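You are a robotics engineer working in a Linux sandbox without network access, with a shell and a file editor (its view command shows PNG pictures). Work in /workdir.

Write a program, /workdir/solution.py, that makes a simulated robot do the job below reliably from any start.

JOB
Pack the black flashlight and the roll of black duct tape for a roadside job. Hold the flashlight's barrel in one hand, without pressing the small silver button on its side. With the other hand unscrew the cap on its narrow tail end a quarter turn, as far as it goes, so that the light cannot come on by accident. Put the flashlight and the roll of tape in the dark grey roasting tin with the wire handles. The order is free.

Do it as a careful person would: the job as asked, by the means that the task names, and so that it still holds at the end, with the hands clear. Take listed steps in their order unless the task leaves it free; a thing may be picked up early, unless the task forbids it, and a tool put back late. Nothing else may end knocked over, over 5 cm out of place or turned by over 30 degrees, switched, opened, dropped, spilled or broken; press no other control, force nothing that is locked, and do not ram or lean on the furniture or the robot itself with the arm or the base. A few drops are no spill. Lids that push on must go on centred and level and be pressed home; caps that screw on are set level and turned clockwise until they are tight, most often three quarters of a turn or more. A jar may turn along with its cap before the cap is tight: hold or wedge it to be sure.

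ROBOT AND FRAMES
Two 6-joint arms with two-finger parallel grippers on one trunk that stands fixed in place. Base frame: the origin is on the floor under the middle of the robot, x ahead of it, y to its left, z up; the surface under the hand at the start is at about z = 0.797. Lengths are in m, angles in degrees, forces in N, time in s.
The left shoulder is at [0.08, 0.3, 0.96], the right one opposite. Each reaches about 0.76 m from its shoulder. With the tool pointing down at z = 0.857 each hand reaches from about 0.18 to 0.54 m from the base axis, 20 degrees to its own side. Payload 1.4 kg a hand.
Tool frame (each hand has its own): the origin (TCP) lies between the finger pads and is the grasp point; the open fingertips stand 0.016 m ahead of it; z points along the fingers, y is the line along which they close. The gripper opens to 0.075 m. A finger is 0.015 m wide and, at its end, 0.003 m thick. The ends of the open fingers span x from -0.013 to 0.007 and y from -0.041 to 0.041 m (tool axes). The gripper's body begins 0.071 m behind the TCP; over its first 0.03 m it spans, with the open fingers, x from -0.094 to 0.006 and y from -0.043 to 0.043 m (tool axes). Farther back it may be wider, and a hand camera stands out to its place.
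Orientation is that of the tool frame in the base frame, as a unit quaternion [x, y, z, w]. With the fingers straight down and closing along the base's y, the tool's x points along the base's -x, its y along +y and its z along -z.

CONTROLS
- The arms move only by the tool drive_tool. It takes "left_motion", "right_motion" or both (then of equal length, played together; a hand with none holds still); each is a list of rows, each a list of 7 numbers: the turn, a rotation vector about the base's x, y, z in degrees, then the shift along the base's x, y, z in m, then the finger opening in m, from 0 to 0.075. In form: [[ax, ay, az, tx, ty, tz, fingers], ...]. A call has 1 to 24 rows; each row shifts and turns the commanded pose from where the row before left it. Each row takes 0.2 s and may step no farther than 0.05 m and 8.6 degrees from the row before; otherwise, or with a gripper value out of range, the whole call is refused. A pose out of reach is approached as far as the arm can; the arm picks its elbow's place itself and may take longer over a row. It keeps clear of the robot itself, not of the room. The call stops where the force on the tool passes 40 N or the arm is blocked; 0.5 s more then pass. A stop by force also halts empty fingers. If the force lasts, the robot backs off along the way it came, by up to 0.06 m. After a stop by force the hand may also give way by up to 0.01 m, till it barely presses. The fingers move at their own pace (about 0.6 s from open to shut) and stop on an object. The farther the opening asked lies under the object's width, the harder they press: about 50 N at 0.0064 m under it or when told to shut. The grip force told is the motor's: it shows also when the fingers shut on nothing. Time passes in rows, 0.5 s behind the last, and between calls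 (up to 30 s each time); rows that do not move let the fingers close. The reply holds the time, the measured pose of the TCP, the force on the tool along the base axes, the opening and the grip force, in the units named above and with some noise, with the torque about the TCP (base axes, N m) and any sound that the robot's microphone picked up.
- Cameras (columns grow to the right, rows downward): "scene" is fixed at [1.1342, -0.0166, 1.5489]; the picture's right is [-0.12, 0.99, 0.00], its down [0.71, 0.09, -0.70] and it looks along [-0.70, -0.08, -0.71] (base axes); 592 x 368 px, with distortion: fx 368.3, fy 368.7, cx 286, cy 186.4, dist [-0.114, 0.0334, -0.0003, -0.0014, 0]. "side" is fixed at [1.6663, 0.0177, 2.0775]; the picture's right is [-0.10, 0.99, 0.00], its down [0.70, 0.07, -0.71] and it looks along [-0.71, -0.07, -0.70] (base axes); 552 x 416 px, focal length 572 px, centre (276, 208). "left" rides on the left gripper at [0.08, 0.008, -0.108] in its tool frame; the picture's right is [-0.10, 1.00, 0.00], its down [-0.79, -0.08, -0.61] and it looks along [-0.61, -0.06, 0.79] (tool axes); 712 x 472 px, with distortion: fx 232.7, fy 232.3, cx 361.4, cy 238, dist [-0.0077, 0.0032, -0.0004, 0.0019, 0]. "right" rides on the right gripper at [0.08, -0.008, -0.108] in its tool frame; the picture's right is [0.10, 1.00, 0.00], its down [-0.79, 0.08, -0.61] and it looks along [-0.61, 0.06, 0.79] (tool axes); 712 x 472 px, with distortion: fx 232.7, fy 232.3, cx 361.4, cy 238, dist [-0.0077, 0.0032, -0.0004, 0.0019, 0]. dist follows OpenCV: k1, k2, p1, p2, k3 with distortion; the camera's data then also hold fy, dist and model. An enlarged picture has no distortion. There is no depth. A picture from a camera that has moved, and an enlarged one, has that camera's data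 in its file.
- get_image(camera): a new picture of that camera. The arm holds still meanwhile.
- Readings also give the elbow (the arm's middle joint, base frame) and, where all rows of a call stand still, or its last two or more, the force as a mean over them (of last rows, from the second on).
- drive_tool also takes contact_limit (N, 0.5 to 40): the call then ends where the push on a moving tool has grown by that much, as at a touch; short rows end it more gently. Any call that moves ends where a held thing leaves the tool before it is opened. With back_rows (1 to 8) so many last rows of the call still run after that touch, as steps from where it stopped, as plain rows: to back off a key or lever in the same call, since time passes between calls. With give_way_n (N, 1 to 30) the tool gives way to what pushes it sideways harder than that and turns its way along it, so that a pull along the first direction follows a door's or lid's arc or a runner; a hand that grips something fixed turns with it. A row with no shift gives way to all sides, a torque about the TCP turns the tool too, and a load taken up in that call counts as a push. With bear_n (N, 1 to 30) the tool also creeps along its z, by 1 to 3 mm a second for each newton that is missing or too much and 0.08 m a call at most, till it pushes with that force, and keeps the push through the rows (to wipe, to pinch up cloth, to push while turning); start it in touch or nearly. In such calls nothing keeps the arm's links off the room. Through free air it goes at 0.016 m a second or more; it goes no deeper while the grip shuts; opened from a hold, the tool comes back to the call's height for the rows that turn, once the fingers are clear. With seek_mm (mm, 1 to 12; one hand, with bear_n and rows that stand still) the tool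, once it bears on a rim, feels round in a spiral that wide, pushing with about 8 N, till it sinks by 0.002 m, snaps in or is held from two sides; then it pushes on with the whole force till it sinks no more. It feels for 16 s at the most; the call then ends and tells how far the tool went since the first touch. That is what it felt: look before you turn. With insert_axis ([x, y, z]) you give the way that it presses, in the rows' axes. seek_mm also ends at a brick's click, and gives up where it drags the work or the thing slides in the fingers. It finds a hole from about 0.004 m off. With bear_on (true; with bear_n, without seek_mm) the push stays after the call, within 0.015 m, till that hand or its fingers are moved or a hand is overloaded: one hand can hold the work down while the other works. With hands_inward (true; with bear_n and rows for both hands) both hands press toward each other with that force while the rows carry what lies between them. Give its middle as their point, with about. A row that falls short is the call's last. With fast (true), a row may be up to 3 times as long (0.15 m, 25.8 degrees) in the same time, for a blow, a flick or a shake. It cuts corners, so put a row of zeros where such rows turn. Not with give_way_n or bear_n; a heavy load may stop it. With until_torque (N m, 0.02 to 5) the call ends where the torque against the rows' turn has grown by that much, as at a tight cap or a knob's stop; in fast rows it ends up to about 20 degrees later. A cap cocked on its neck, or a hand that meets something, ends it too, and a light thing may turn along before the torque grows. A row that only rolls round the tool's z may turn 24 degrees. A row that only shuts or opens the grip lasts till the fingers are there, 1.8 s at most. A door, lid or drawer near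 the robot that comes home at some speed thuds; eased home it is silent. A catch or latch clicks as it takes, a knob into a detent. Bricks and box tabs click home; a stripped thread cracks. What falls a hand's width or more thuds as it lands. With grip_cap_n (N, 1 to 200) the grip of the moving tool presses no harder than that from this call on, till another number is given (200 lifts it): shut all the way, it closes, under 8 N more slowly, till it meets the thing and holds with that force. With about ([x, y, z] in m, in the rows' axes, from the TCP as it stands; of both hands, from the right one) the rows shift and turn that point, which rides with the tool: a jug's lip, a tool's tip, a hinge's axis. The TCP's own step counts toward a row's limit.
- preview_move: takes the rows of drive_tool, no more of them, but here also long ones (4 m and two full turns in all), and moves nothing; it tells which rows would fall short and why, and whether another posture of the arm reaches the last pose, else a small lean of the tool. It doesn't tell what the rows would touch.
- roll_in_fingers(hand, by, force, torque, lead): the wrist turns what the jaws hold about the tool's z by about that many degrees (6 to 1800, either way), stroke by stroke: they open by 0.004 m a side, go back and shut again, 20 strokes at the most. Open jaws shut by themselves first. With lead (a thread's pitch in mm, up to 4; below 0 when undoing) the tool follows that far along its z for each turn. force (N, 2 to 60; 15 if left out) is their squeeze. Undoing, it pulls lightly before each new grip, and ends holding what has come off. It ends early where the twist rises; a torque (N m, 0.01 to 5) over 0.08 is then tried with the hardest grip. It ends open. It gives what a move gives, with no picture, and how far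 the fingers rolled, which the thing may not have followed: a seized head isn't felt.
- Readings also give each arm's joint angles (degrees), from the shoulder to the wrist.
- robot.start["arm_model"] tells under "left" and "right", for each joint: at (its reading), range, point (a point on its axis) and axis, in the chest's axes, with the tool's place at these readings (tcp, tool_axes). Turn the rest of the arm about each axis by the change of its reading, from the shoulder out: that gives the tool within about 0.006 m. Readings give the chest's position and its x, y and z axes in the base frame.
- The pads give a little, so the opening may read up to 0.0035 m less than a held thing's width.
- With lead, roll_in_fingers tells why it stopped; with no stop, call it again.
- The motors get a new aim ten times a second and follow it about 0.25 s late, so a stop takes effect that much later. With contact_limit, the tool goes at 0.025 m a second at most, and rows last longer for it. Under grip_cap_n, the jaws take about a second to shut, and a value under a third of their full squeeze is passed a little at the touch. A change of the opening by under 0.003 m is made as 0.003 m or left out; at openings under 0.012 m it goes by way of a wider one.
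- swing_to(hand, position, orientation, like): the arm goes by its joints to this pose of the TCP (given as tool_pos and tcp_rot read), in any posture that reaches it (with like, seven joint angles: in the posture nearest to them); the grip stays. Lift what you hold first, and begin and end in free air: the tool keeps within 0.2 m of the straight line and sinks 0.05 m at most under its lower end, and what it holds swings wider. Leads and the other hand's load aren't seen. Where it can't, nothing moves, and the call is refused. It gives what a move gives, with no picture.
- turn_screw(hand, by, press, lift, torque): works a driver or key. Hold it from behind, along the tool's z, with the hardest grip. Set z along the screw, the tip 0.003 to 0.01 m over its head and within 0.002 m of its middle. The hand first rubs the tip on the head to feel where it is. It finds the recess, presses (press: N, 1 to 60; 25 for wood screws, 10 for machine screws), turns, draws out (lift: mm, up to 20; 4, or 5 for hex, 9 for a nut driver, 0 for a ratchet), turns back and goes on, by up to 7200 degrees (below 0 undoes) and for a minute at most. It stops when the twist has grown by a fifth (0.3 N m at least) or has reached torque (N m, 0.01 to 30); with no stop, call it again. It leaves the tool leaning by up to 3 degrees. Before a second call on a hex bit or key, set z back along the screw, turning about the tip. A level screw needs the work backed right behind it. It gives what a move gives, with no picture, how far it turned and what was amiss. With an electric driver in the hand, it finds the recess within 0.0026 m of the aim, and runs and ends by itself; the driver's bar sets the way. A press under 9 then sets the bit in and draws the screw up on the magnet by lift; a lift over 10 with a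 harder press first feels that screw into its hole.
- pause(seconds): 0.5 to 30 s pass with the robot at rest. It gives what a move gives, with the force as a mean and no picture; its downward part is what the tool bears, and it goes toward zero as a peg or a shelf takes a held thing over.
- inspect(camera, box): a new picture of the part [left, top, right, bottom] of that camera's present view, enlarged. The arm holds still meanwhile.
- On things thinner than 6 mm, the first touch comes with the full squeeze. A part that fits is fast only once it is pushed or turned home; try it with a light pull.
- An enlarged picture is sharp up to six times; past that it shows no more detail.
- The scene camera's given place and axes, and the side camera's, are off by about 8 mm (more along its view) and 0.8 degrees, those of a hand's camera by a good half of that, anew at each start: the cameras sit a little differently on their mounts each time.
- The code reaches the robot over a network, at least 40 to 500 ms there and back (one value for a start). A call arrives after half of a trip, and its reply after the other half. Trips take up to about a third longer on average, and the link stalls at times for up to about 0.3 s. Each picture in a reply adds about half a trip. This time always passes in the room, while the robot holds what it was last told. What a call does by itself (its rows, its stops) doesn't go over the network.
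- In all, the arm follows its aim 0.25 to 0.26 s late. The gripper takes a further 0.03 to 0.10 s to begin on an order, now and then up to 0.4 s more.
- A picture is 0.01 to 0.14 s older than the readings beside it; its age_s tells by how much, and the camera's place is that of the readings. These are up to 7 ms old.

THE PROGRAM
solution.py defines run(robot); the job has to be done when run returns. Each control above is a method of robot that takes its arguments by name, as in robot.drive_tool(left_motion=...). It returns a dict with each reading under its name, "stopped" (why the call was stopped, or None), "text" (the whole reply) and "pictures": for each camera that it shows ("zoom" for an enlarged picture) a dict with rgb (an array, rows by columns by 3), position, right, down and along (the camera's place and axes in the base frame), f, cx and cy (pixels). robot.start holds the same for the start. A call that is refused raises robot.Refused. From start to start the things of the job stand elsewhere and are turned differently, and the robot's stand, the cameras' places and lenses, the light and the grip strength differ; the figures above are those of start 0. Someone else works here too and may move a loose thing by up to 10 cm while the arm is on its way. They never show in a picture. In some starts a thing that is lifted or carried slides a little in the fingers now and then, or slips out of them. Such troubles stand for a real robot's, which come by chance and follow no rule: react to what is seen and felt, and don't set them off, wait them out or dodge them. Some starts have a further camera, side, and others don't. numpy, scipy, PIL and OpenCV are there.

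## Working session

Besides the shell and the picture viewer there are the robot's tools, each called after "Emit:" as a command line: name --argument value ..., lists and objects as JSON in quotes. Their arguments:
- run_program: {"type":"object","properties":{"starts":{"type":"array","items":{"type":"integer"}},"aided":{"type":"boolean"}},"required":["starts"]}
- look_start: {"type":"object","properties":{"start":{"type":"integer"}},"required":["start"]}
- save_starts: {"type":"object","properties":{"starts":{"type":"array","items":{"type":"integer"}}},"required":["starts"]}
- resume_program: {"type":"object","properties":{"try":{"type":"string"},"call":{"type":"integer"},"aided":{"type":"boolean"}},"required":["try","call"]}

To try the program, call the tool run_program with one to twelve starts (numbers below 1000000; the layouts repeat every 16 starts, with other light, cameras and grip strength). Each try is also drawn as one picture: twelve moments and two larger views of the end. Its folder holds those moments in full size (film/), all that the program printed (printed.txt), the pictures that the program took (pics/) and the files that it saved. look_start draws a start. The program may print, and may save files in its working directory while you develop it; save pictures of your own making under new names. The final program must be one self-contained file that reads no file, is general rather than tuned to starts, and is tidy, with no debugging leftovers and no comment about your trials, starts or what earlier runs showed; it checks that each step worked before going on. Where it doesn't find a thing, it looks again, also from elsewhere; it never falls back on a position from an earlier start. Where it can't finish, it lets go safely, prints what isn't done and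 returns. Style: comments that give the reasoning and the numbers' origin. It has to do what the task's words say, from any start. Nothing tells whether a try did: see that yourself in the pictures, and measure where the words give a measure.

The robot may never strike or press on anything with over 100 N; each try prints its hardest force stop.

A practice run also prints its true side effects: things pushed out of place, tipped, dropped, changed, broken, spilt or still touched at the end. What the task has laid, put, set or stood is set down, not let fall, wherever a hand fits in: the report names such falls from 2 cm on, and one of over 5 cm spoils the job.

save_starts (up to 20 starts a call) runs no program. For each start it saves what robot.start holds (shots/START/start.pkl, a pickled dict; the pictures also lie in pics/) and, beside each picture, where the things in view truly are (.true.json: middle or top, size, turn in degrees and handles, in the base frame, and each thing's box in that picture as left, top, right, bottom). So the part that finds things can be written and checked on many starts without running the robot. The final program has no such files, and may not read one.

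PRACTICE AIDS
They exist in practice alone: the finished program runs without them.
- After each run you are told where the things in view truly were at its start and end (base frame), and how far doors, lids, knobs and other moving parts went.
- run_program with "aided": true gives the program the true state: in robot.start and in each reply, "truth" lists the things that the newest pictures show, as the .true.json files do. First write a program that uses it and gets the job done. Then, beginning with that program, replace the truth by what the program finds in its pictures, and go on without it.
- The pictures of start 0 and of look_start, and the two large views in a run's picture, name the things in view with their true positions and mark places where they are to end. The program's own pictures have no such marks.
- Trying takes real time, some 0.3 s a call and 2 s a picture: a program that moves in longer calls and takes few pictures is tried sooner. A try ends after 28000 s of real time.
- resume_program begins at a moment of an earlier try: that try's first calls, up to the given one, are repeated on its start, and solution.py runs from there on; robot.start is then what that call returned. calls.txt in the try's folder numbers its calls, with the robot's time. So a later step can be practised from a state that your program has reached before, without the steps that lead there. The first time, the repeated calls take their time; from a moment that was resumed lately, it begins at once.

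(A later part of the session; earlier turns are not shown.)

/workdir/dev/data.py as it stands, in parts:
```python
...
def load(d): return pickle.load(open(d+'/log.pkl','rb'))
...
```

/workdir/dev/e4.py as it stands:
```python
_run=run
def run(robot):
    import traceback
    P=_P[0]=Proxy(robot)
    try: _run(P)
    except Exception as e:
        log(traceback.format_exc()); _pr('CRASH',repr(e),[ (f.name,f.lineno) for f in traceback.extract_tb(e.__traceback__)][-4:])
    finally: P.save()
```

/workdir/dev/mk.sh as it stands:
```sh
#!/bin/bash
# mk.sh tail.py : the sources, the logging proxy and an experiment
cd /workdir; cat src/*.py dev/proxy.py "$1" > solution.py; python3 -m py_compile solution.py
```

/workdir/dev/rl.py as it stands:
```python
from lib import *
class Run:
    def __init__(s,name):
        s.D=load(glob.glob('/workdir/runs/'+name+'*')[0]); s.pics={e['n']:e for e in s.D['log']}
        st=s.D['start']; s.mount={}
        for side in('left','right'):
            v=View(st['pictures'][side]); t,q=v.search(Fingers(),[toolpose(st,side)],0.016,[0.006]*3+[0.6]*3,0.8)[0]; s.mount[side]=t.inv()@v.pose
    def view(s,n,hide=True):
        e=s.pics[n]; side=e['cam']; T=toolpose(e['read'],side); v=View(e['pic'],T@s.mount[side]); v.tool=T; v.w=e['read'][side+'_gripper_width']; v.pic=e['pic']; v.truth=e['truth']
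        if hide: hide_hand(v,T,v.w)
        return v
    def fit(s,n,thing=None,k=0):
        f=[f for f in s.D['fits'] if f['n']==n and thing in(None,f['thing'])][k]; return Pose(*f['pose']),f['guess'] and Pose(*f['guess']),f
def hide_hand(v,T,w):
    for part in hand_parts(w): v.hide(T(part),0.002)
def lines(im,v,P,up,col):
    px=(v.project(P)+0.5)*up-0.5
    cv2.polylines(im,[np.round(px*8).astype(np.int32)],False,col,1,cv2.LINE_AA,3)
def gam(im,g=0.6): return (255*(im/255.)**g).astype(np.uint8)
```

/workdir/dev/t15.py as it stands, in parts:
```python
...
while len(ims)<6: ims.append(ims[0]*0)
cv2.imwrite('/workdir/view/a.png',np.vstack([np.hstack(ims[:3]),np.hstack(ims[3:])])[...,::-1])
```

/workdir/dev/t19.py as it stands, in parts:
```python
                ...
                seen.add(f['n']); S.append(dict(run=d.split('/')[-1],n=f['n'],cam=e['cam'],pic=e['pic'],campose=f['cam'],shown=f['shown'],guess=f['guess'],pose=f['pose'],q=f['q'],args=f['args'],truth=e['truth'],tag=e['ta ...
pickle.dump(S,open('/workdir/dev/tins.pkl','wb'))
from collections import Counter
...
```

Emit:
run_program --starts '[32,34,36,38,39,42,43,44,45,47,49,51]' --aided true

```text
start 32: the program crashed; ended at 0 s after 0 calls; force stops 0; side effects: none; picture: runs/019_start32/film.png
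truly, at the start (base frame, m): flashlight middle [0.472, 0.138, 0.814], turned 45.0 degrees; lockout tail cap middle [0.416, 0.194, 0.81], turned to 0.0 degrees (shut 0.0, open 90.0); roasting tin middle [0.485, -0.226, 0.822], turned 76.0 degrees; duct tape roll middle [0.751, 0.114, 0.824], turned -76.0 degrees; flashlight button middle [0.485, 0.125, 0.831], slid to -0.0 (shut 0.0, open 0.002); near left captive bolt middle [0.742, -0.327, 0.847], slid to -0.0 (shut 0.0, open 0.01); steel parts dish middle [0.74, 0.36, 0.818], turned -90.0 degrees; port gasket middle [0.781, -0.388, 0.869], turned -90.0 degrees; trim clip tool middle [0.786, -0.052, 0.813], turned -90.0 degrees; universal joint middle [0.805, -0.272, 0.807], turned 57.0 degrees; swivel drive middle [0.814, -0.286, 0.807], turned to 0.0 degrees (shut -10.0, open 115.0); sponge middle [0.71, 0.58, 0.813]; pliers handle middle [0.811, -0.216, 0.805], turned to -0.0 degrees (shut 0.0, open 22.0); hose pliers middle [0.822, -0.198, 0.805], turned -90.0 degrees; port gasket middle [0.834, -0.338, 0.869], turned -90.0 degrees; port gasket middle [0.797, -0.492, 0.869], turned -90.0 degrees
truly, at the end (base frame, m): flashlight middle [0.472, 0.138, 0.814], turned 45.0 degrees; lockout tail cap middle [0.416, 0.194, 0.81], turned to 0.0 degrees (shut 0.0, open 90.0); roasting tin middle [0.485, -0.226, 0.822], turned 76.0 degrees; duct tape roll middle [0.751, 0.114, 0.824], turned -76.0 degrees; flashlight button middle [0.485, 0.125, 0.831], slid to -0.0 (shut 0.0, open 0.002); near left captive bolt middle [0.742, -0.327, 0.847], slid to -0.0 (shut 0.0, open 0.01); steel parts dish middle [0.74, 0.36, 0.818], turned -90.0 degrees; port gasket middle [0.781, -0.388, 0.869], turned -90.0 degrees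; trim clip tool middle [0.786, -0.052, 0.813], turned -90.0 degrees; universal joint middle [0.805, -0.272, 0.807], turned 57.0 degrees; swivel drive middle [0.814, -0.286, 0.807], turned to 0.0 degrees (shut -10.0, open 115.0); sponge middle [0.71, 0.58, 0.813]; pliers handle middle [0.811, -0.216, 0.805], turned to -0.0 degrees (shut 0.0, open 22.0); hose pliers middle [0.822, -0.198, 0.805], turned -90.0 degrees; port gasket middle [0.834, -0.338, 0.869], turned -90.0 degrees; port gasket middle [0.797, -0.492, 0.869], turned -90.0 degrees
truly, parts that move: lockout tail cap turns from 0 (shut) to 90 (open) degrees: 0 at the start, 0 to 0 on the way, 0 at the end; flashlight button slides from 0 (shut) to 2 (open) mm: -0 at the start, -0 to -0 on the way, -0 at the end; near left captive bolt slides from 0 (shut) to 10 (open) mm: -0 at the start, -0 to -0 on the way, -0 at the end; swivel drive turns from -10 (shut) to 115 (open) degrees: 0 at the start, 0 to 0 on the way, 0 at the end; pliers handle turns from 0 (shut) to 22 (open) degrees: -0 at the start, -0 to -0 on the way, -0 at the end
Traceback (most recent call last):
  File "solution.py", line 1463, in run
    job = Job(robot)
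  File "solution.py", line 992, in __init__
    self.fixed = {camera: View(self.pictures[camera])
                          ~~~~^^^^^^^^^^^^^^^^^^^^^^^
  File "solution.py", line 1503, in _init
    _vi(self,picture,pose); self.rgb=picture['rgb']; self.n=_P[0].n; self.im=None
                                                            ^^^^^^^
AttributeError: 'NoneType' object has no attribute 'n'

start 34: the program crashed; ended at 0 s after 0 calls; force stops 0; side effects: none; picture: runs/019_start34/film.png
truly, at the start (base frame, m): flashlight middle [0.522, 0.188, 0.814], turned 45.0 degrees; lockout tail cap middle [0.466, 0.244, 0.81], turned to -0.0 degrees (shut 0.0, open 90.0); roasting tin middle [0.561, -0.284, 0.822], turned -69.0 degrees; duct tape roll middle [0.738, 0.189, 0.824], turned 126.0 degrees; flashlight button middle [0.535, 0.175, 0.831], slid to -0.0 (shut 0.0, open 0.002); near left captive bolt middle [0.792, -0.277, 0.847], slid to -0.0 (shut 0.0, open 0.01); near second captive bolt middle [0.784, -0.418, 0.842], slid to -0.0 (shut 0.0, open 0.01); steel parts dish middle [0.79, 0.41, 0.818], turned -90.0 degrees; rail bolt middle [0.82, -0.397, 0.853], turned -90.0 degrees; port gasket middle [0.831, -0.338, 0.869], turned -90.0 degrees
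truly, at the end (base frame, m): flashlight middle [0.522, 0.188, 0.814], turned 45.0 degrees; lockout tail cap middle [0.466, 0.244, 0.81], turned to -0.0 degrees (shut 0.0, open 90.0); roasting tin middle [0.561, -0.284, 0.822], turned -69.0 degrees; duct tape roll middle [0.738, 0.189, 0.824], turned 126.0 degrees; flashlight button middle [0.535, 0.175, 0.831], slid to -0.0 (shut 0.0, open 0.002); near left captive bolt middle [0.792, -0.277, 0.847], slid to -0.0 (shut 0.0, open 0.01); near second captive bolt middle [0.784, -0.418, 0.842], slid to -0.0 (shut 0.0, open 0.01); steel parts dish middle [0.79, 0.41, 0.818], turned -90.0 degrees; rail bolt middle [0.82, -0.397, 0.853], turned -90.0 degrees; port gasket middle [0.831, -0.338, 0.869], turned -90.0 degrees
truly, parts that move: lockout tail cap turns from 0 (shut) to 90 (open) degrees: -0 at the start, -0 to -0 on the way, -0 at the end; flashlight button slides from 0 (shut) to 2 (open) mm: -0 at the start, -0 to -0 on the way, -0 at the end; near left captive bolt slides from 0 (shut) to 10 (open) mm: -0 at the start, -0 to -0 on the way, -0 at the end; near second captive bolt slides from 0 (shut) to 10 (open) mm: -0 at the start, -0 to -0 on the way, -0 at the end
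Traceback (most recent call last):
  File "solution.py", line 1463, in run
    job = Job(robot)
  File "solution.py", line 992, in __init__
    self.fixed = {camera: View(self.pictures[camera])
                          ~~~~^^^^^^^^^^^^^^^^^^^^^^^
  File "solution.py", line 1503, in _init
    _vi(self,picture,pose); self.rgb=picture['rgb']; self.n=_P[0].n; self.im=None
                                                            ^^^^^^^
AttributeError: 'NoneType' object has no attribute 'n'

start 36: the program crashed; ended at 0 s after 0 calls; force stops 0; side effects: none; picture: runs/019_start36/film.png
truly, at the start (base frame, m): flashlight middle [0.472, 0.138, 0.814], turned 45.0 degrees; lockout tail cap middle [0.416, 0.194, 0.81], turned to 0.0 degrees (shut 0.0, open 90.0); roasting tin middle [0.469, -0.286, 0.822], turned 108.0 degrees; duct tape roll middle [0.678, 0.104, 0.824], turned 98.0 degrees; flashlight button middle [0.485, 0.125, 0.831], slid to -0.0 (shut 0.0, open 0.002); near left captive bolt middle [0.742, -0.327, 0.847], slid to -0.0 (shut 0.0, open 0.01); steel parts dish middle [0.74, 0.36, 0.818], turned -90.0 degrees; near second captive bolt middle [0.734, -0.468, 0.842], slid to -0.0 (shut 0.0, open 0.01); port gasket middle [0.781, -0.388, 0.869], turned -90.0 degrees; rail bolt middle [0.77, -0.447, 0.853], turned -90.0 degrees; trim clip tool middle [0.786, -0.052, 0.813], turned -90.0 degrees; universal joint middle [0.805, -0.272, 0.807], turned 57.0 degrees; swivel drive middle [0.814, -0.286, 0.807], turned to 0.0 degrees (shut -10.0, open 115.0); pliers handle middle [0.811, -0.216, 0.805], turned to -0.0 degrees (shut 0.0, open 22.0); sponge middle [0.71, 0.58, 0.813]; hose pliers middle [0.822, -0.198, 0.805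], turned -90.0 degrees
truly, at the end (base frame, m): flashlight middle [0.472, 0.138, 0.814], turned 45.0 degrees; lockout tail cap middle [0.416, 0.194, 0.81], turned to 0.0 degrees (shut 0.0, open 90.0); roasting tin middle [0.469, -0.286, 0.822], turned 108.0 degrees; duct tape roll middle [0.678, 0.104, 0.824], turned 98.0 degrees; flashlight button middle [0.485, 0.125, 0.831], slid to -0.0 (shut 0.0, open 0.002); near left captive bolt middle [0.742, -0.327, 0.847], slid to -0.0 (shut 0.0, open 0.01); steel parts dish middle [0.74, 0.36, 0.818], turned -90.0 degrees; near second captive bolt middle [0.734, -0.468, 0.842], slid to -0.0 (shut 0.0, open 0.01); port gasket middle [0.781, -0.388, 0.869], turned -90.0 degrees; rail bolt middle [0.77, -0.447, 0.853], turned -90.0 degrees; trim clip tool middle [0.786, -0.052, 0.813], turned -90.0 degrees; universal joint middle [0.805, -0.272, 0.807], turned 57.0 degrees; swivel drive middle [0.814, -0.286, 0.807], turned to 0.0 degrees (shut -10.0, open 115.0); pliers handle middle [0.811, -0.216, 0.805], turned to -0.0 degrees (shut 0.0, open 22.0); sponge middle [0.71, 0.58, 0.813]; hose pliers middle [0.822, -0.198, 0.805], turned -90.0 degrees
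truly, parts that move: lockout tail cap turns from 0 (shut) to 90 (open) degrees: 0 at the start, 0 to 0 on the way, 0 at the end; flashlight button slides from 0 (shut) to 2 (open) mm: -0 at the start, -0 to -0 on the way, -0 at the end; near left captive bolt slides from 0 (shut) to 10 (open) mm: -0 at the start, -0 to -0 on the way, -0 at the end; near second captive bolt slides from 0 (shut) to 10 (open) mm: -0 at the start, -0 to -0 on the way, -0 at the end; swivel drive turns from -10 (shut) to 115 (open) degrees: 0 at the start, 0 to 0 on the way, 0 at the end; pliers handle turns from 0 (shut) to 22 (open) degrees: -0 at the start, -0 to -0 on the way, -0 at the end
Traceback (most recent call last):
  File "solution.py", line 1463, in run
    job = Job(robot)
  File "solution.py", line 992, in __init__
    self.fixed = {camera: View(self.pictures[camera])
                          ~~~~^^^^^^^^^^^^^^^^^^^^^^^
  File "solution.py", line 1503, in _init
    _vi(self,picture,pose); self.rgb=picture['rgb']; self.n=_P[0].n; self.im=None
                                                            ^^^^^^^
AttributeError: 'NoneType' object has no attribute 'n'

start 38: the program crashed; ended at 0 s after 0 calls; force stops 0; side effects: none; picture: runs/019_start38/film.png
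truly, at the start (base frame, m): flashlight middle [0.472, 0.138, 0.814], turned 45.0 degrees; lockout tail cap middle [0.416, 0.194, 0.81], turned to -0.0 degrees (shut 0.0, open 90.0); roasting tin middle [0.466, -0.233, 0.822], turned 162.0 degrees; duct tape roll middle [0.681, 0.158, 0.824], turned 169.0 degrees; flashlight button middle [0.485, 0.125, 0.831], slid to -0.0 (shut 0.0, open 0.002); near left captive bolt middle [0.742, -0.327, 0.847], slid to -0.0 (shut 0.0, open 0.01); steel parts dish middle [0.74, 0.36, 0.818], turned -90.0 degrees; port gasket middle [0.781, -0.388, 0.869], turned -90.0 degrees; rail bolt middle [0.77, -0.447, 0.853], turned -90.0 degrees; trim clip tool middle [0.786, -0.052, 0.813], turned -90.0 degrees; universal joint middle [0.805, -0.272, 0.807], turned 57.0 degrees; swivel drive middle [0.814, -0.286, 0.807], turned to 0.0 degrees (shut -10.0, open 115.0); sponge middle [0.71, 0.58, 0.813]; pliers handle middle [0.811, -0.216, 0.805], turned to -0.0 degrees (shut 0.0, open 22.0); hose pliers middle [0.822, -0.198, 0.805], turned -90.0 degrees; port gasket middle [0.834, -0.338, 0.869], turned -90.0 degrees
truly, at the end (base frame, m): flashlight middle [0.472, 0.138, 0.814], turned 45.0 degrees; lockout tail cap middle [0.416, 0.194, 0.81], turned to -0.0 degrees (shut 0.0, open 90.0); roasting tin middle [0.466, -0.233, 0.822], turned 162.0 degrees; duct tape roll middle [0.681, 0.158, 0.824], turned 169.0 degrees; flashlight button middle [0.485, 0.125, 0.831], slid to -0.0 (shut 0.0, open 0.002); near left captive bolt middle [0.742, -0.327, 0.847], slid to -0.0 (shut 0.0, open 0.01); steel parts dish middle [0.74, 0.36, 0.818], turned -90.0 degrees; port gasket middle [0.781, -0.388, 0.869], turned -90.0 degrees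; rail bolt middle [0.77, -0.447, 0.853], turned -90.0 degrees; trim clip tool middle [0.786, -0.052, 0.813], turned -90.0 degrees; universal joint middle [0.805, -0.272, 0.807], turned 57.0 degrees; swivel drive middle [0.814, -0.286, 0.807], turned to 0.0 degrees (shut -10.0, open 115.0); sponge middle [0.71, 0.58, 0.813]; pliers handle middle [0.811, -0.216, 0.805], turned to -0.0 degrees (shut 0.0, open 22.0); hose pliers middle [0.822, -0.198, 0.805], turned -90.0 degrees; port gasket middle [0.834, -0.338, 0.869], turned -90.0 degrees
truly, parts that move: lockout tail cap turns from 0 (shut) to 90 (open) degrees: -0 at the start, -0 to -0 on the way, -0 at the end; flashlight button slides from 0 (shut) to 2 (open) mm: -0 at the start, -0 to -0 on the way, -0 at the end; near left captive bolt slides from 0 (shut) to 10 (open) mm: -0 at the start, -0 to -0 on the way, -0 at the end; swivel drive turns from -10 (shut) to 115 (open) degrees: 0 at the start, 0 to 0 on the way, 0 at the end; pliers handle turns from 0 (shut) to 22 (open) degrees: -0 at the start, -0 to -0 on the way, -0 at the end
Traceback (most recent call last):
  File "solution.py", line 1463, in run
    job = Job(robot)
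  File "solution.py", line 992, in __init__
    self.fixed = {camera: View(self.pictures[camera])
                          ~~~~^^^^^^^^^^^^^^^^^^^^^^^
  File "solution.py", line 1503, in _init
    _vi(self,picture,pose); self.rgb=picture['rgb']; self.n=_P[0].n; self.im=None
                                                            ^^^^^^^
AttributeError: 'NoneType' object has no attribute 'n'

start 39: the program crashed; ended at 0 s after 0 calls; force stops 0; side effects: none; picture: runs/019_start39/film.png
truly, at the start (base frame, m): flashlight middle [0.472, 0.038, 0.814], turned 45.0 degrees; lockout tail cap middle [0.416, 0.094, 0.81], turned to -0.0 degrees (shut 0.0, open 90.0); roasting tin middle [0.477, -0.245, 0.822], turned -88.0 degrees; duct tape roll middle [0.702, 0.034, 0.824], turned 170.0 degrees; flashlight button middle [0.485, 0.025, 0.831], slid to -0.0 (shut 0.0, open 0.002); steel parts dish middle [0.74, 0.26, 0.818], turned -90.0 degrees; sponge middle [0.71, 0.48, 0.813]; trim clip tool middle [0.786, -0.152, 0.813], turned -90.0 degrees; universal joint middle [0.805, -0.372, 0.807], turned 57.0 degrees; pliers handle middle [0.811, -0.316, 0.805], turned to -0.0 degrees (shut 0.0, open 22.0); hose pliers middle [0.822, -0.298, 0.805], turned -90.0 degrees; port gasket middle [0.781, -0.488, 0.869], turned -90.0 degrees; near second captive bolt middle [0.734, -0.568, 0.842], slid to -0.0 (shut 0.0, open 0.01); swivel drive middle [0.814, -0.386, 0.807], turned to 0.0 degrees (shut -10.0, open 115.0)
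truly, at the end (base frame, m): flashlight middle [0.472, 0.038, 0.814], turned 45.0 degrees; lockout tail cap middle [0.416, 0.094, 0.81], turned to -0.0 degrees (shut 0.0, open 90.0); roasting tin middle [0.477, -0.245, 0.822], turned -88.0 degrees; duct tape roll middle [0.702, 0.034, 0.824], turned 170.0 degrees; flashlight button middle [0.485, 0.025, 0.831], slid to -0.0 (shut 0.0, open 0.002); steel parts dish middle [0.74, 0.26, 0.818], turned -90.0 degrees; sponge middle [0.71, 0.48, 0.813]; trim clip tool middle [0.786, -0.152, 0.813], turned -90.0 degrees; universal joint middle [0.805, -0.372, 0.807], turned 57.0 degrees; pliers handle middle [0.811, -0.316, 0.805], turned to -0.0 degrees (shut 0.0, open 22.0); hose pliers middle [0.822, -0.298, 0.805], turned -90.0 degrees; port gasket middle [0.781, -0.488, 0.869], turned -90.0 degrees; near second captive bolt middle [0.734, -0.568, 0.842], slid to -0.0 (shut 0.0, open 0.01); swivel drive middle [0.814, -0.386, 0.807], turned to 0.0 degrees (shut -10.0, open 115.0)
truly, parts that move: lockout tail cap turns from 0 (shut) to 90 (open) degrees: -0 at the start, -0 to -0 on the way, -0 at the end; flashlight button slides from 0 (shut) to 2 (open) mm: -0 at the start, -0 to -0 on the way, -0 at the end; pliers handle turns from 0 (shut) to 22 (open) degrees: -0 at the start, -0 to -0 on the way, -0 at the end; near second captive bolt slides from 0 (shut) to 10 (open) mm: -0 at the start, -0 to -0 on the way, -0 at the end; swivel drive turns from -10 (shut) to 115 (open) degrees: 0 at the start, 0 to 0 on the way, 0 at the end
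Traceback (most recent call last):
  File "solution.py", line 1463, in run
    job = Job(robot)
  File "solution.py", line 992, in __init__
    self.fixed = {camera: View(self.pictures[camera])
                          ~~~~^^^^^^^^^^^^^^^^^^^^^^^
  File "solution.py", line 1503, in _init
    _vi(self,picture,pose); self.rgb=picture['rgb']; self.n=_P[0].n; self.im=None
                                                            ^^^^^^^
AttributeError: 'NoneType' object has no attribute 'n'

start 42: the program crashed; ended at 0 s after 0 calls; force stops 0; side effects: none; picture: runs/019_start42/film.png
truly, at the start (base frame, m): flashlight middle [0.522, 0.188, 0.814], turned 45.0 degrees; lockout tail cap middle [0.466, 0.244, 0.81], turned to 0.0 degrees (shut 0.0, open 90.0); roasting tin middle [0.469, -0.183, 0.822], turned 85.0 degrees; duct tape roll middle [0.728, 0.177, 0.824], turned 100.0 degrees; flashlight button middle [0.535, 0.175, 0.831], slid to -0.0 (shut 0.0, open 0.002); near left captive bolt middle [0.792, -0.277, 0.847], slid to -0.0 (shut 0.0, open 0.01); near second captive bolt middle [0.784, -0.418, 0.842], slid to -0.0 (shut 0.0, open 0.01); steel parts dish middle [0.79, 0.41, 0.818], turned -90.0 degrees; port gasket middle [0.831, -0.338, 0.869], turned -90.0 degrees
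truly, at the end (base frame, m): flashlight middle [0.522, 0.188, 0.814], turned 45.0 degrees; lockout tail cap middle [0.466, 0.244, 0.81], turned to 0.0 degrees (shut 0.0, open 90.0); roasting tin middle [0.469, -0.183, 0.822], turned 85.0 degrees; duct tape roll middle [0.728, 0.177, 0.824], turned 100.0 degrees; flashlight button middle [0.535, 0.175, 0.831], slid to -0.0 (shut 0.0, open 0.002); near left captive bolt middle [0.792, -0.277, 0.847], slid to -0.0 (shut 0.0, open 0.01); near second captive bolt middle [0.784, -0.418, 0.842], slid to -0.0 (shut 0.0, open 0.01); steel parts dish middle [0.79, 0.41, 0.818], turned -90.0 degrees; port gasket middle [0.831, -0.338, 0.869], turned -90.0 degrees
truly, parts that move: lockout tail cap turns from 0 (shut) to 90 (open) degrees: 0 at the start, 0 to 0 on the way, 0 at the end; flashlight button slides from 0 (shut) to 2 (open) mm: -0 at the start, -0 to -0 on the way, -0 at the end; near left captive bolt slides from 0 (shut) to 10 (open) mm: -0 at the start, -0 to -0 on the way, -0 at the end; near second captive bolt slides from 0 (shut) to 10 (open) mm: -0 at the start, -0 to -0 on the way, -0 at the end
Traceback (most recent call last):
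  File "solution.py", line 1463, in run
    job = Job(robot)
  File "solution.py", line 992, in __init__
    self.fixed = {camera: View(self.pictures[camera])
                          ~~~~^^^^^^^^^^^^^^^^^^^^^^^
  File "solution.py", line 1503, in _init
    _vi(self,picture,pose); self.rgb=picture['rgb']; self.n=_P[0].n; self.im=None
                                                            ^^^^^^^
AttributeError: 'NoneType' object has no attribute 'n'

start 43: the program crashed; ended at 0 s after 0 calls; force stops 0; side effects: none; picture: runs/019_start43/film.png
truly, at the start (base frame, m): flashlight middle [0.522, 0.188, 0.814], turned 45.0 degrees; lockout tail cap middle [0.466, 0.244, 0.81], turned to 0.0 degrees (shut 0.0, open 90.0); roasting tin middle [0.532, -0.149, 0.822], turned 85.0 degrees; duct tape roll middle [0.777, 0.175, 0.824], turned 74.0 degrees; flashlight button middle [0.535, 0.175, 0.831], slid to -0.0 (shut 0.0, open 0.002); near left captive bolt middle [0.792, -0.277, 0.847], slid to -0.0 (shut 0.0, open 0.01); near second captive bolt middle [0.784, -0.418, 0.842], slid to -0.0 (shut 0.0, open 0.01); steel parts dish middle [0.79, 0.41, 0.818], turned -90.0 degrees; rail bolt middle [0.82, -0.397, 0.853], turned -90.0 degrees; port gasket middle [0.831, -0.338, 0.869], turned -90.0 degrees
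truly, at the end (base frame, m): flashlight middle [0.522, 0.188, 0.814], turned 45.0 degrees; lockout tail cap middle [0.466, 0.244, 0.81], turned to 0.0 degrees (shut 0.0, open 90.0); roasting tin middle [0.532, -0.149, 0.822], turned 85.0 degrees; duct tape roll middle [0.777, 0.175, 0.824], turned 74.0 degrees; flashlight button middle [0.535, 0.175, 0.831], slid to -0.0 (shut 0.0, open 0.002); near left captive bolt middle [0.792, -0.277, 0.847], slid to -0.0 (shut 0.0, open 0.01); near second captive bolt middle [0.784, -0.418, 0.842], slid to -0.0 (shut 0.0, open 0.01); steel parts dish middle [0.79, 0.41, 0.818], turned -90.0 degrees; rail bolt middle [0.82, -0.397, 0.853], turned -90.0 degrees; port gasket middle [0.831, -0.338, 0.869], turned -90.0 degrees
truly, parts that move: lockout tail cap turns from 0 (shut) to 90 (open) degrees: 0 at the start, 0 to 0 on the way, 0 at the end; flashlight button slides from 0 (shut) to 2 (open) mm: -0 at the start, -0 to -0 on the way, -0 at the end; near left captive bolt slides from 0 (shut) to 10 (open) mm: -0 at the start, -0 to -0 on the way, -0 at the end; near second captive bolt slides from 0 (shut) to 10 (open) mm: -0 at the start, -0 to -0 on the way, -0 at the end
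Traceback (most recent call last):
  File "solution.py", line 1463, in run
    job = Job(robot)
  File "solution.py", line 992, in __init__
    self.fixed = {camera: View(self.pictures[camera])
                          ~~~~^^^^^^^^^^^^^^^^^^^^^^^
  File "solution.py", line 1503, in _init
    _vi(self,picture,pose); self.rgb=picture['rgb']; self.n=_P[0].n; self.im=None
                                                            ^^^^^^^
AttributeError: 'NoneType' object has no attribute 'n'

start 44: the program crashed; ended at 0 s after 0 calls; force stops 0; side effects: none; picture: runs/019_start44/film.png
truly, at the start (base frame, m): flashlight middle [0.522, 0.238, 0.814], turned 45.0 degrees; lockout tail cap middle [0.466, 0.294, 0.81], turned to 0.0 degrees (shut 0.0, open 90.0); roasting tin middle [0.521, -0.101, 0.822], turned -179.0 degrees; duct tape roll middle [0.72, 0.15, 0.824], turned -90.0 degrees; near second captive bolt middle [0.784, -0.368, 0.842], slid to -0.0 (shut 0.0, open 0.01); near left captive bolt middle [0.792, -0.227, 0.847], slid to -0.0 (shut 0.0, open 0.01); rail bolt middle [0.82, -0.347, 0.853], turned -90.0 degrees; steel parts dish middle [0.79, 0.46, 0.818], turned -90.0 degrees; port gasket middle [0.831, -0.288, 0.869], turned -90.0 degrees; near third captive bolt middle [0.8, -0.47, 0.842], slid to -0.0 (shut 0.0, open 0.01)
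truly, at the end (base frame, m): flashlight middle [0.522, 0.238, 0.814], turned 45.0 degrees; lockout tail cap middle [0.466, 0.294, 0.81], turned to 0.0 degrees (shut 0.0, open 90.0); roasting tin middle [0.521, -0.101, 0.822], turned -179.0 degrees; duct tape roll middle [0.72, 0.15, 0.824], turned -90.0 degrees; near second captive bolt middle [0.784, -0.368, 0.842], slid to -0.0 (shut 0.0, open 0.01); near left captive bolt middle [0.792, -0.227, 0.847], slid to -0.0 (shut 0.0, open 0.01); rail bolt middle [0.82, -0.347, 0.853], turned -90.0 degrees; steel parts dish middle [0.79, 0.46, 0.818], turned -90.0 degrees; port gasket middle [0.831, -0.288, 0.869], turned -90.0 degrees; near third captive bolt middle [0.8, -0.47, 0.842], slid to -0.0 (shut 0.0, open 0.01)
truly, parts that move: lockout tail cap turns from 0 (shut) to 90 (open) degrees: 0 at the start, 0 to 0 on the way, 0 at the end; near second captive bolt slides from 0 (shut) to 10 (open) mm: -0 at the start, -0 to -0 on the way, -0 at the end; near left captive bolt slides from 0 (shut) to 10 (open) mm: -0 at the start, -0 to -0 on the way, -0 at the end; near third captive bolt slides from 0 (shut) to 10 (open) mm: -0 at the start, -0 to -0 on the way, -0 at the end
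Traceback (most recent call last):
  File "solution.py", line 1463, in run
    job = Job(robot)
  File "solution.py", line 992, in __init__
    self.fixed = {camera: View(self.pictures[camera])
                          ~~~~^^^^^^^^^^^^^^^^^^^^^^^
  File "solution.py", line 1503, in _init
    _vi(self,picture,pose); self.rgb=picture['rgb']; self.n=_P[0].n; self.im=None
                                                            ^^^^^^^
AttributeError: 'NoneType' object has no attribute 'n'

start 45: the program crashed; ended at 0 s after 0 calls; force stops 0; side effects: none; picture: runs/019_start45/film.png
truly, at the start (base frame, m): flashlight middle [0.472, 0.038, 0.814], turned 45.0 degrees; lockout tail cap middle [0.416, 0.094, 0.81], turned to 0.0 degrees (shut 0.0, open 90.0); roasting tin middle [0.468, -0.313, 0.822], turned -94.0 degrees; duct tape roll middle [0.751, 0.013, 0.824], turned 71.0 degrees; flashlight button middle [0.485, 0.025, 0.831], slid to -0.0 (shut 0.0, open 0.002); steel parts dish middle [0.74, 0.26, 0.818], turned -90.0 degrees; sponge middle [0.71, 0.48, 0.813]; near left captive bolt middle [0.742, -0.427, 0.847], slid to -0.0 (shut 0.0, open 0.01); trim clip tool middle [0.786, -0.152, 0.813], turned -90.0 degrees; universal joint middle [0.805, -0.372, 0.807], turned 57.0 degrees; pliers handle middle [0.811, -0.316, 0.805], turned to -0.0 degrees (shut 0.0, open 22.0); hose pliers middle [0.822, -0.298, 0.805], turned -90.0 degrees; port gasket middle [0.781, -0.488, 0.869], turned -90.0 degrees; near second captive bolt middle [0.734, -0.568, 0.842], slid to -0.0 (shut 0.0, open 0.01); swivel drive middle [0.814, -0.386, 0.807], turned to 0.0 degrees (shut -10.0, open 115.0); rail bolt middle [0.77, -0.547, 0.853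], turned -90.0 degrees
truly, at the end (base frame, m): flashlight middle [0.472, 0.038, 0.814], turned 45.0 degrees; lockout tail cap middle [0.416, 0.094, 0.81], turned to 0.0 degrees (shut 0.0, open 90.0); roasting tin middle [0.468, -0.313, 0.822], turned -94.0 degrees; duct tape roll middle [0.751, 0.013, 0.824], turned 71.0 degrees; flashlight button middle [0.485, 0.025, 0.831], slid to -0.0 (shut 0.0, open 0.002); steel parts dish middle [0.74, 0.26, 0.818], turned -90.0 degrees; sponge middle [0.71, 0.48, 0.813]; near left captive bolt middle [0.742, -0.427, 0.847], slid to -0.0 (shut 0.0, open 0.01); trim clip tool middle [0.786, -0.152, 0.813], turned -90.0 degrees; universal joint middle [0.805, -0.372, 0.807], turned 57.0 degrees; pliers handle middle [0.811, -0.316, 0.805], turned to -0.0 degrees (shut 0.0, open 22.0); hose pliers middle [0.822, -0.298, 0.805], turned -90.0 degrees; port gasket middle [0.781, -0.488, 0.869], turned -90.0 degrees; near second captive bolt middle [0.734, -0.568, 0.842], slid to -0.0 (shut 0.0, open 0.01); swivel drive middle [0.814, -0.386, 0.807], turned to 0.0 degrees (shut -10.0, open 115.0); rail bolt middle [0.77, -0.547, 0.853], turned -90.0 degrees
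truly, parts that move: lockout tail cap turns from 0 (shut) to 90 (open) degrees: 0 at the start, 0 to 0 on the way, 0 at the end; flashlight button slides from 0 (shut) to 2 (open) mm: -0 at the start, -0 to -0 on the way, -0 at the end; near left captive bolt slides from 0 (shut) to 10 (open) mm: -0 at the start, -0 to -0 on the way, -0 at the end; pliers handle turns from 0 (shut) to 22 (open) degrees: -0 at the start, -0 to -0 on the way, -0 at the end; near second captive bolt slides from 0 (shut) to 10 (open) mm: -0 at the start, -0 to -0 on the way, -0 at the end; swivel drive turns from -10 (shut) to 115 (open) degrees: 0 at the start, 0 to 0 on the way, 0 at the end
Traceback (most recent call last):
  File "solution.py", line 1463, in run
    job = Job(robot)
  File "solution.py", line 992, in __init__
    self.fixed = {camera: View(self.pictures[camera])
                          ~~~~^^^^^^^^^^^^^^^^^^^^^^^
  File "solution.py", line 1503, in _init
    _vi(self,picture,pose); self.rgb=picture['rgb']; self.n=_P[0].n; self.im=None
                                                            ^^^^^^^
AttributeError: 'NoneType' object has no attribute 'n'

start 47: the program crashed; ended at 0 s after 0 calls; force stops 0; side effects: none; picture: runs/019_start47/film.png
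truly, at the start (base frame, m): flashlight middle [0.522, 0.188, 0.814], turned 45.0 degrees; lockout tail cap middle [0.466, 0.244, 0.81], turned to 0.0 degrees (shut 0.0, open 90.0); roasting tin middle [0.521, -0.258, 0.822], turned -129.0 degrees; duct tape roll middle [0.754, 0.157, 0.824], turned 92.0 degrees; flashlight button middle [0.535, 0.175, 0.831], slid to -0.0 (shut 0.0, open 0.002); near left captive bolt middle [0.792, -0.277, 0.847], slid to -0.0 (shut 0.0, open 0.01); near second captive bolt middle [0.784, -0.418, 0.842], slid to -0.0 (shut 0.0, open 0.01); steel parts dish middle [0.79, 0.41, 0.818], turned -90.0 degrees; rail bolt middle [0.82, -0.397, 0.853], turned -90.0 degrees; port gasket middle [0.831, -0.338, 0.869], turned -90.0 degrees
truly, at the end (base frame, m): flashlight middle [0.522, 0.188, 0.814], turned 45.0 degrees; lockout tail cap middle [0.466, 0.244, 0.81], turned to 0.0 degrees (shut 0.0, open 90.0); roasting tin middle [0.521, -0.258, 0.822], turned -129.0 degrees; duct tape roll middle [0.754, 0.157, 0.824], turned 92.0 degrees; flashlight button middle [0.535, 0.175, 0.831], slid to -0.0 (shut 0.0, open 0.002); near left captive bolt middle [0.792, -0.277, 0.847], slid to -0.0 (shut 0.0, open 0.01); near second captive bolt middle [0.784, -0.418, 0.842], slid to -0.0 (shut 0.0, open 0.01); steel parts dish middle [0.79, 0.41, 0.818], turned -90.0 degrees; rail bolt middle [0.82, -0.397, 0.853], turned -90.0 degrees; port gasket middle [0.831, -0.338, 0.869], turned -90.0 degrees
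truly, parts that move: lockout tail cap turns from 0 (shut) to 90 (open) degrees: 0 at the start, 0 to 0 on the way, 0 at the end; flashlight button slides from 0 (shut) to 2 (open) mm: -0 at the start, -0 to -0 on the way, -0 at the end; near left captive bolt slides from 0 (shut) to 10 (open) mm: -0 at the start, -0 to -0 on the way, -0 at the end; near second captive bolt slides from 0 (shut) to 10 (open) mm: -0 at the start, -0 to -0 on the way, -0 at the end
Traceback (most recent call last):
  File "solution.py", line 1463, in run
    job = Job(robot)
  File "solution.py", line 992, in __init__
    self.fixed = {camera: View(self.pictures[camera])
                          ~~~~^^^^^^^^^^^^^^^^^^^^^^^
  File "solution.py", line 1503, in _init
    _vi(self,picture,pose); self.rgb=picture['rgb']; self.n=_P[0].n; self.im=None
                                                            ^^^^^^^
AttributeError: 'NoneType' object has no attribute 'n'

start 49: the program crashed; ended at 0 s after 0 calls; force stops 0; side effects: none; picture: runs/019_start49/film.png
truly, at the start (base frame, m): flashlight middle [0.472, 0.038, 0.814], turned 45.0 degrees; lockout tail cap middle [0.416, 0.094, 0.81], turned to 0.0 degrees (shut 0.0, open 90.0); roasting tin middle [0.448, -0.249, 0.822], turned 93.0 degrees; duct tape roll middle [0.739, 0.024, 0.824], turned -24.0 degrees; flashlight button middle [0.485, 0.025, 0.831], slid to -0.0 (shut 0.0, open 0.002); steel parts dish middle [0.74, 0.26, 0.818], turned -90.0 degrees; near left captive bolt middle [0.742, -0.427, 0.847], slid to -0.0 (shut 0.0, open 0.01); trim clip tool middle [0.786, -0.152, 0.813], turned -90.0 degrees; sponge middle [0.71, 0.48, 0.813]; universal joint middle [0.805, -0.372, 0.807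], turned 57.0 degrees; pliers handle middle [0.811, -0.316, 0.805], turned to -0.0 degrees (shut 0.0, open 22.0); hose pliers middle [0.822, -0.298, 0.805], turned -90.0 degrees; port gasket middle [0.781, -0.488, 0.869], turned -90.0 degrees; near second captive bolt middle [0.734, -0.568, 0.842], slid to -0.0 (shut 0.0, open 0.01); swivel drive middle [0.814, -0.386, 0.807], turned to 0.0 degrees (shut -10.0, open 115.0); rail bolt middle [0.77, -0.547, 0.853], turned -90.0 degrees
truly, at the end (base frame, m): flashlight middle [0.472, 0.038, 0.814], turned 45.0 degrees; lockout tail cap middle [0.416, 0.094, 0.81], turned to 0.0 degrees (shut 0.0, open 90.0); roasting tin middle [0.448, -0.249, 0.822], turned 93.0 degrees; duct tape roll middle [0.739, 0.024, 0.824], turned -24.0 degrees; flashlight button middle [0.485, 0.025, 0.831], slid to -0.0 (shut 0.0, open 0.002); steel parts dish middle [0.74, 0.26, 0.818], turned -90.0 degrees; near left captive bolt middle [0.742, -0.427, 0.847], slid to -0.0 (shut 0.0, open 0.01); trim clip tool middle [0.786, -0.152, 0.813], turned -90.0 degrees; sponge middle [0.71, 0.48, 0.813]; universal joint middle [0.805, -0.372, 0.807], turned 57.0 degrees; pliers handle middle [0.811, -0.316, 0.805], turned to -0.0 degrees (shut 0.0, open 22.0); hose pliers middle [0.822, -0.298, 0.805], turned -90.0 degrees; port gasket middle [0.781, -0.488, 0.869], turned -90.0 degrees; near second captive bolt middle [0.734, -0.568, 0.842], slid to -0.0 (shut 0.0, open 0.01); swivel drive middle [0.814, -0.386, 0.807], turned to 0.0 degrees (shut -10.0, open 115.0); rail bolt middle [0.77, -0.547, 0.853], turned -90.0 degrees
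truly, parts that move: lockout tail cap turns from 0 (shut) to 90 (open) degrees: 0 at the start, 0 to 0 on the way, 0 at the end; flashlight button slides from 0 (shut) to 2 (open) mm: -0 at the start, -0 to -0 on the way, -0 at the end; near left captive bolt slides from 0 (shut) to 10 (open) mm: -0 at the start, -0 to -0 on the way, -0 at the end; pliers handle turns from 0 (shut) to 22 (open) degrees: -0 at the start, -0 to -0 on the way, -0 at the end; near second captive bolt slides from 0 (shut) to 10 (open) mm: -0 at the start, -0 to -0 on the way, -0 at the end; swivel drive turns from -10 (shut) to 115 (open) degrees: 0 at the start, 0 to 0 on the way, 0 at the end
Traceback (most recent call last):
  File "solution.py", line 1463, in run
    job = Job(robot)
  File "solution.py", line 992, in __init__
    self.fixed = {camera: View(self.pictures[camera])
                          ~~~~^^^^^^^^^^^^^^^^^^^^^^^
  File "solution.py", line 1503, in _init
    _vi(self,picture,pose); self.rgb=picture['rgb']; self.n=_P[0].n; self.im=None
                                                            ^^^^^^^
AttributeError: 'NoneType' object has no attribute 'n'

start 51: the program crashed; ended at 0 s after 0 calls; force stops 0; side effects: none; picture: runs/019_start51/film.png
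truly, at the start (base frame, m): flashlight middle [0.522, 0.188, 0.814], turned 45.0 degrees; lockout tail cap middle [0.466, 0.244, 0.81], turned to 0.0 degrees (shut 0.0, open 90.0); roasting tin middle [0.504, -0.13, 0.822], turned 93.0 degrees; duct tape roll middle [0.72, 0.1, 0.824], turned -90.0 degrees; flashlight button middle [0.535, 0.175, 0.831], slid to -0.0 (shut 0.0, open 0.002); near left captive bolt middle [0.792, -0.277, 0.847], slid to -0.0 (shut 0.0, open 0.01); near second captive bolt middle [0.784, -0.418, 0.842], slid to -0.0 (shut 0.0, open 0.01); steel parts dish middle [0.79, 0.41, 0.818], turned -90.0 degrees; rail bolt middle [0.82, -0.397, 0.853], turned -90.0 degrees; port gasket middle [0.831, -0.338, 0.869], turned -90.0 degrees
truly, at the end (base frame, m): flashlight middle [0.522, 0.188, 0.814], turned 45.0 degrees; lockout tail cap middle [0.466, 0.244, 0.81], turned to 0.0 degrees (shut 0.0, open 90.0); roasting tin middle [0.504, -0.13, 0.822], turned 93.0 degrees; duct tape roll middle [0.72, 0.1, 0.824], turned -90.0 degrees; flashlight button middle [0.535, 0.175, 0.831], slid to -0.0 (shut 0.0, open 0.002); near left captive bolt middle [0.792, -0.277, 0.847], slid to -0.0 (shut 0.0, open 0.01); near second captive bolt middle [0.784, -0.418, 0.842], slid to -0.0 (shut 0.0, open 0.01); steel parts dish middle [0.79, 0.41, 0.818], turned -90.0 degrees; rail bolt middle [0.82, -0.397, 0.853], turned -90.0 degrees; port gasket middle [0.831, -0.338, 0.869], turned -90.0 degrees
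truly, parts that move: lockout tail cap turns from 0 (shut) to 90 (open) degrees: 0 at the start, 0 to 0 on the way, 0 at the end; flashlight button slides from 0 (shut) to 2 (open) mm: -0 at the start, -0 to -0 on the way, -0 at the end; near left captive bolt slides from 0 (shut) to 10 (open) mm: -0 at the start, -0 to -0 on the way, -0 at the end; near second captive bolt slides from 0 (shut) to 10 (open) mm: -0 at the start, -0 to -0 on the way, -0 at the end
Traceback (most recent call last):
  File "solution.py", line 1463, in run
    job = Job(robot)
  File "solution.py", line 992, in __init__
    self.fixed = {camera: View(self.pictures[camera])
                          ~~~~^^^^^^^^^^^^^^^^^^^^^^^
  File "solution.py", line 1503, in _init
    _vi(self,picture,pose); self.rgb=picture['rgb']; self.n=_P[0].n; self.im=None
                                                            ^^^^^^^
AttributeError: 'NoneType' object has no attribute 'n'
```

```bash
cd /workdir; rm -rf runs/019_*; dev/mk.sh dev/e4.py; cat > dev/t20.py <<'E'
from rl import *
S=pickle.load(open('/workdir/dev/tins.pkl','rb'))
seen=set(); ims=[]
for s in S:
    k=(s['run'][4:],s['cam'])
    if k in seen: continue
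    seen.add(k); im=s['pic']['rgb']; h,w=im.shape[:2]
    im=gam(cv2.resize(im,(466,int(466*h/w)),interpolation=cv2.INTER_AREA),0.8); c=np.zeros((330,466,3),np.uint8); c[:min(330,len(im))]=im[:330]
    cv2.putText(c,'%s %s %d'%(*k,s['n']),(3,14),0,0.5,(255,255,0),1); ims.append(c)
while len(ims)%3: ims.append(ims[0]*0)
cv2.imwrite('/workdir/view/a.png',np.vstack([np.hstack(ims[i:i+3]) for i in range(0,len(ims),3)])[...,::-1])
E
cd dev; python3 t20.py
```

```text
(no output)
```

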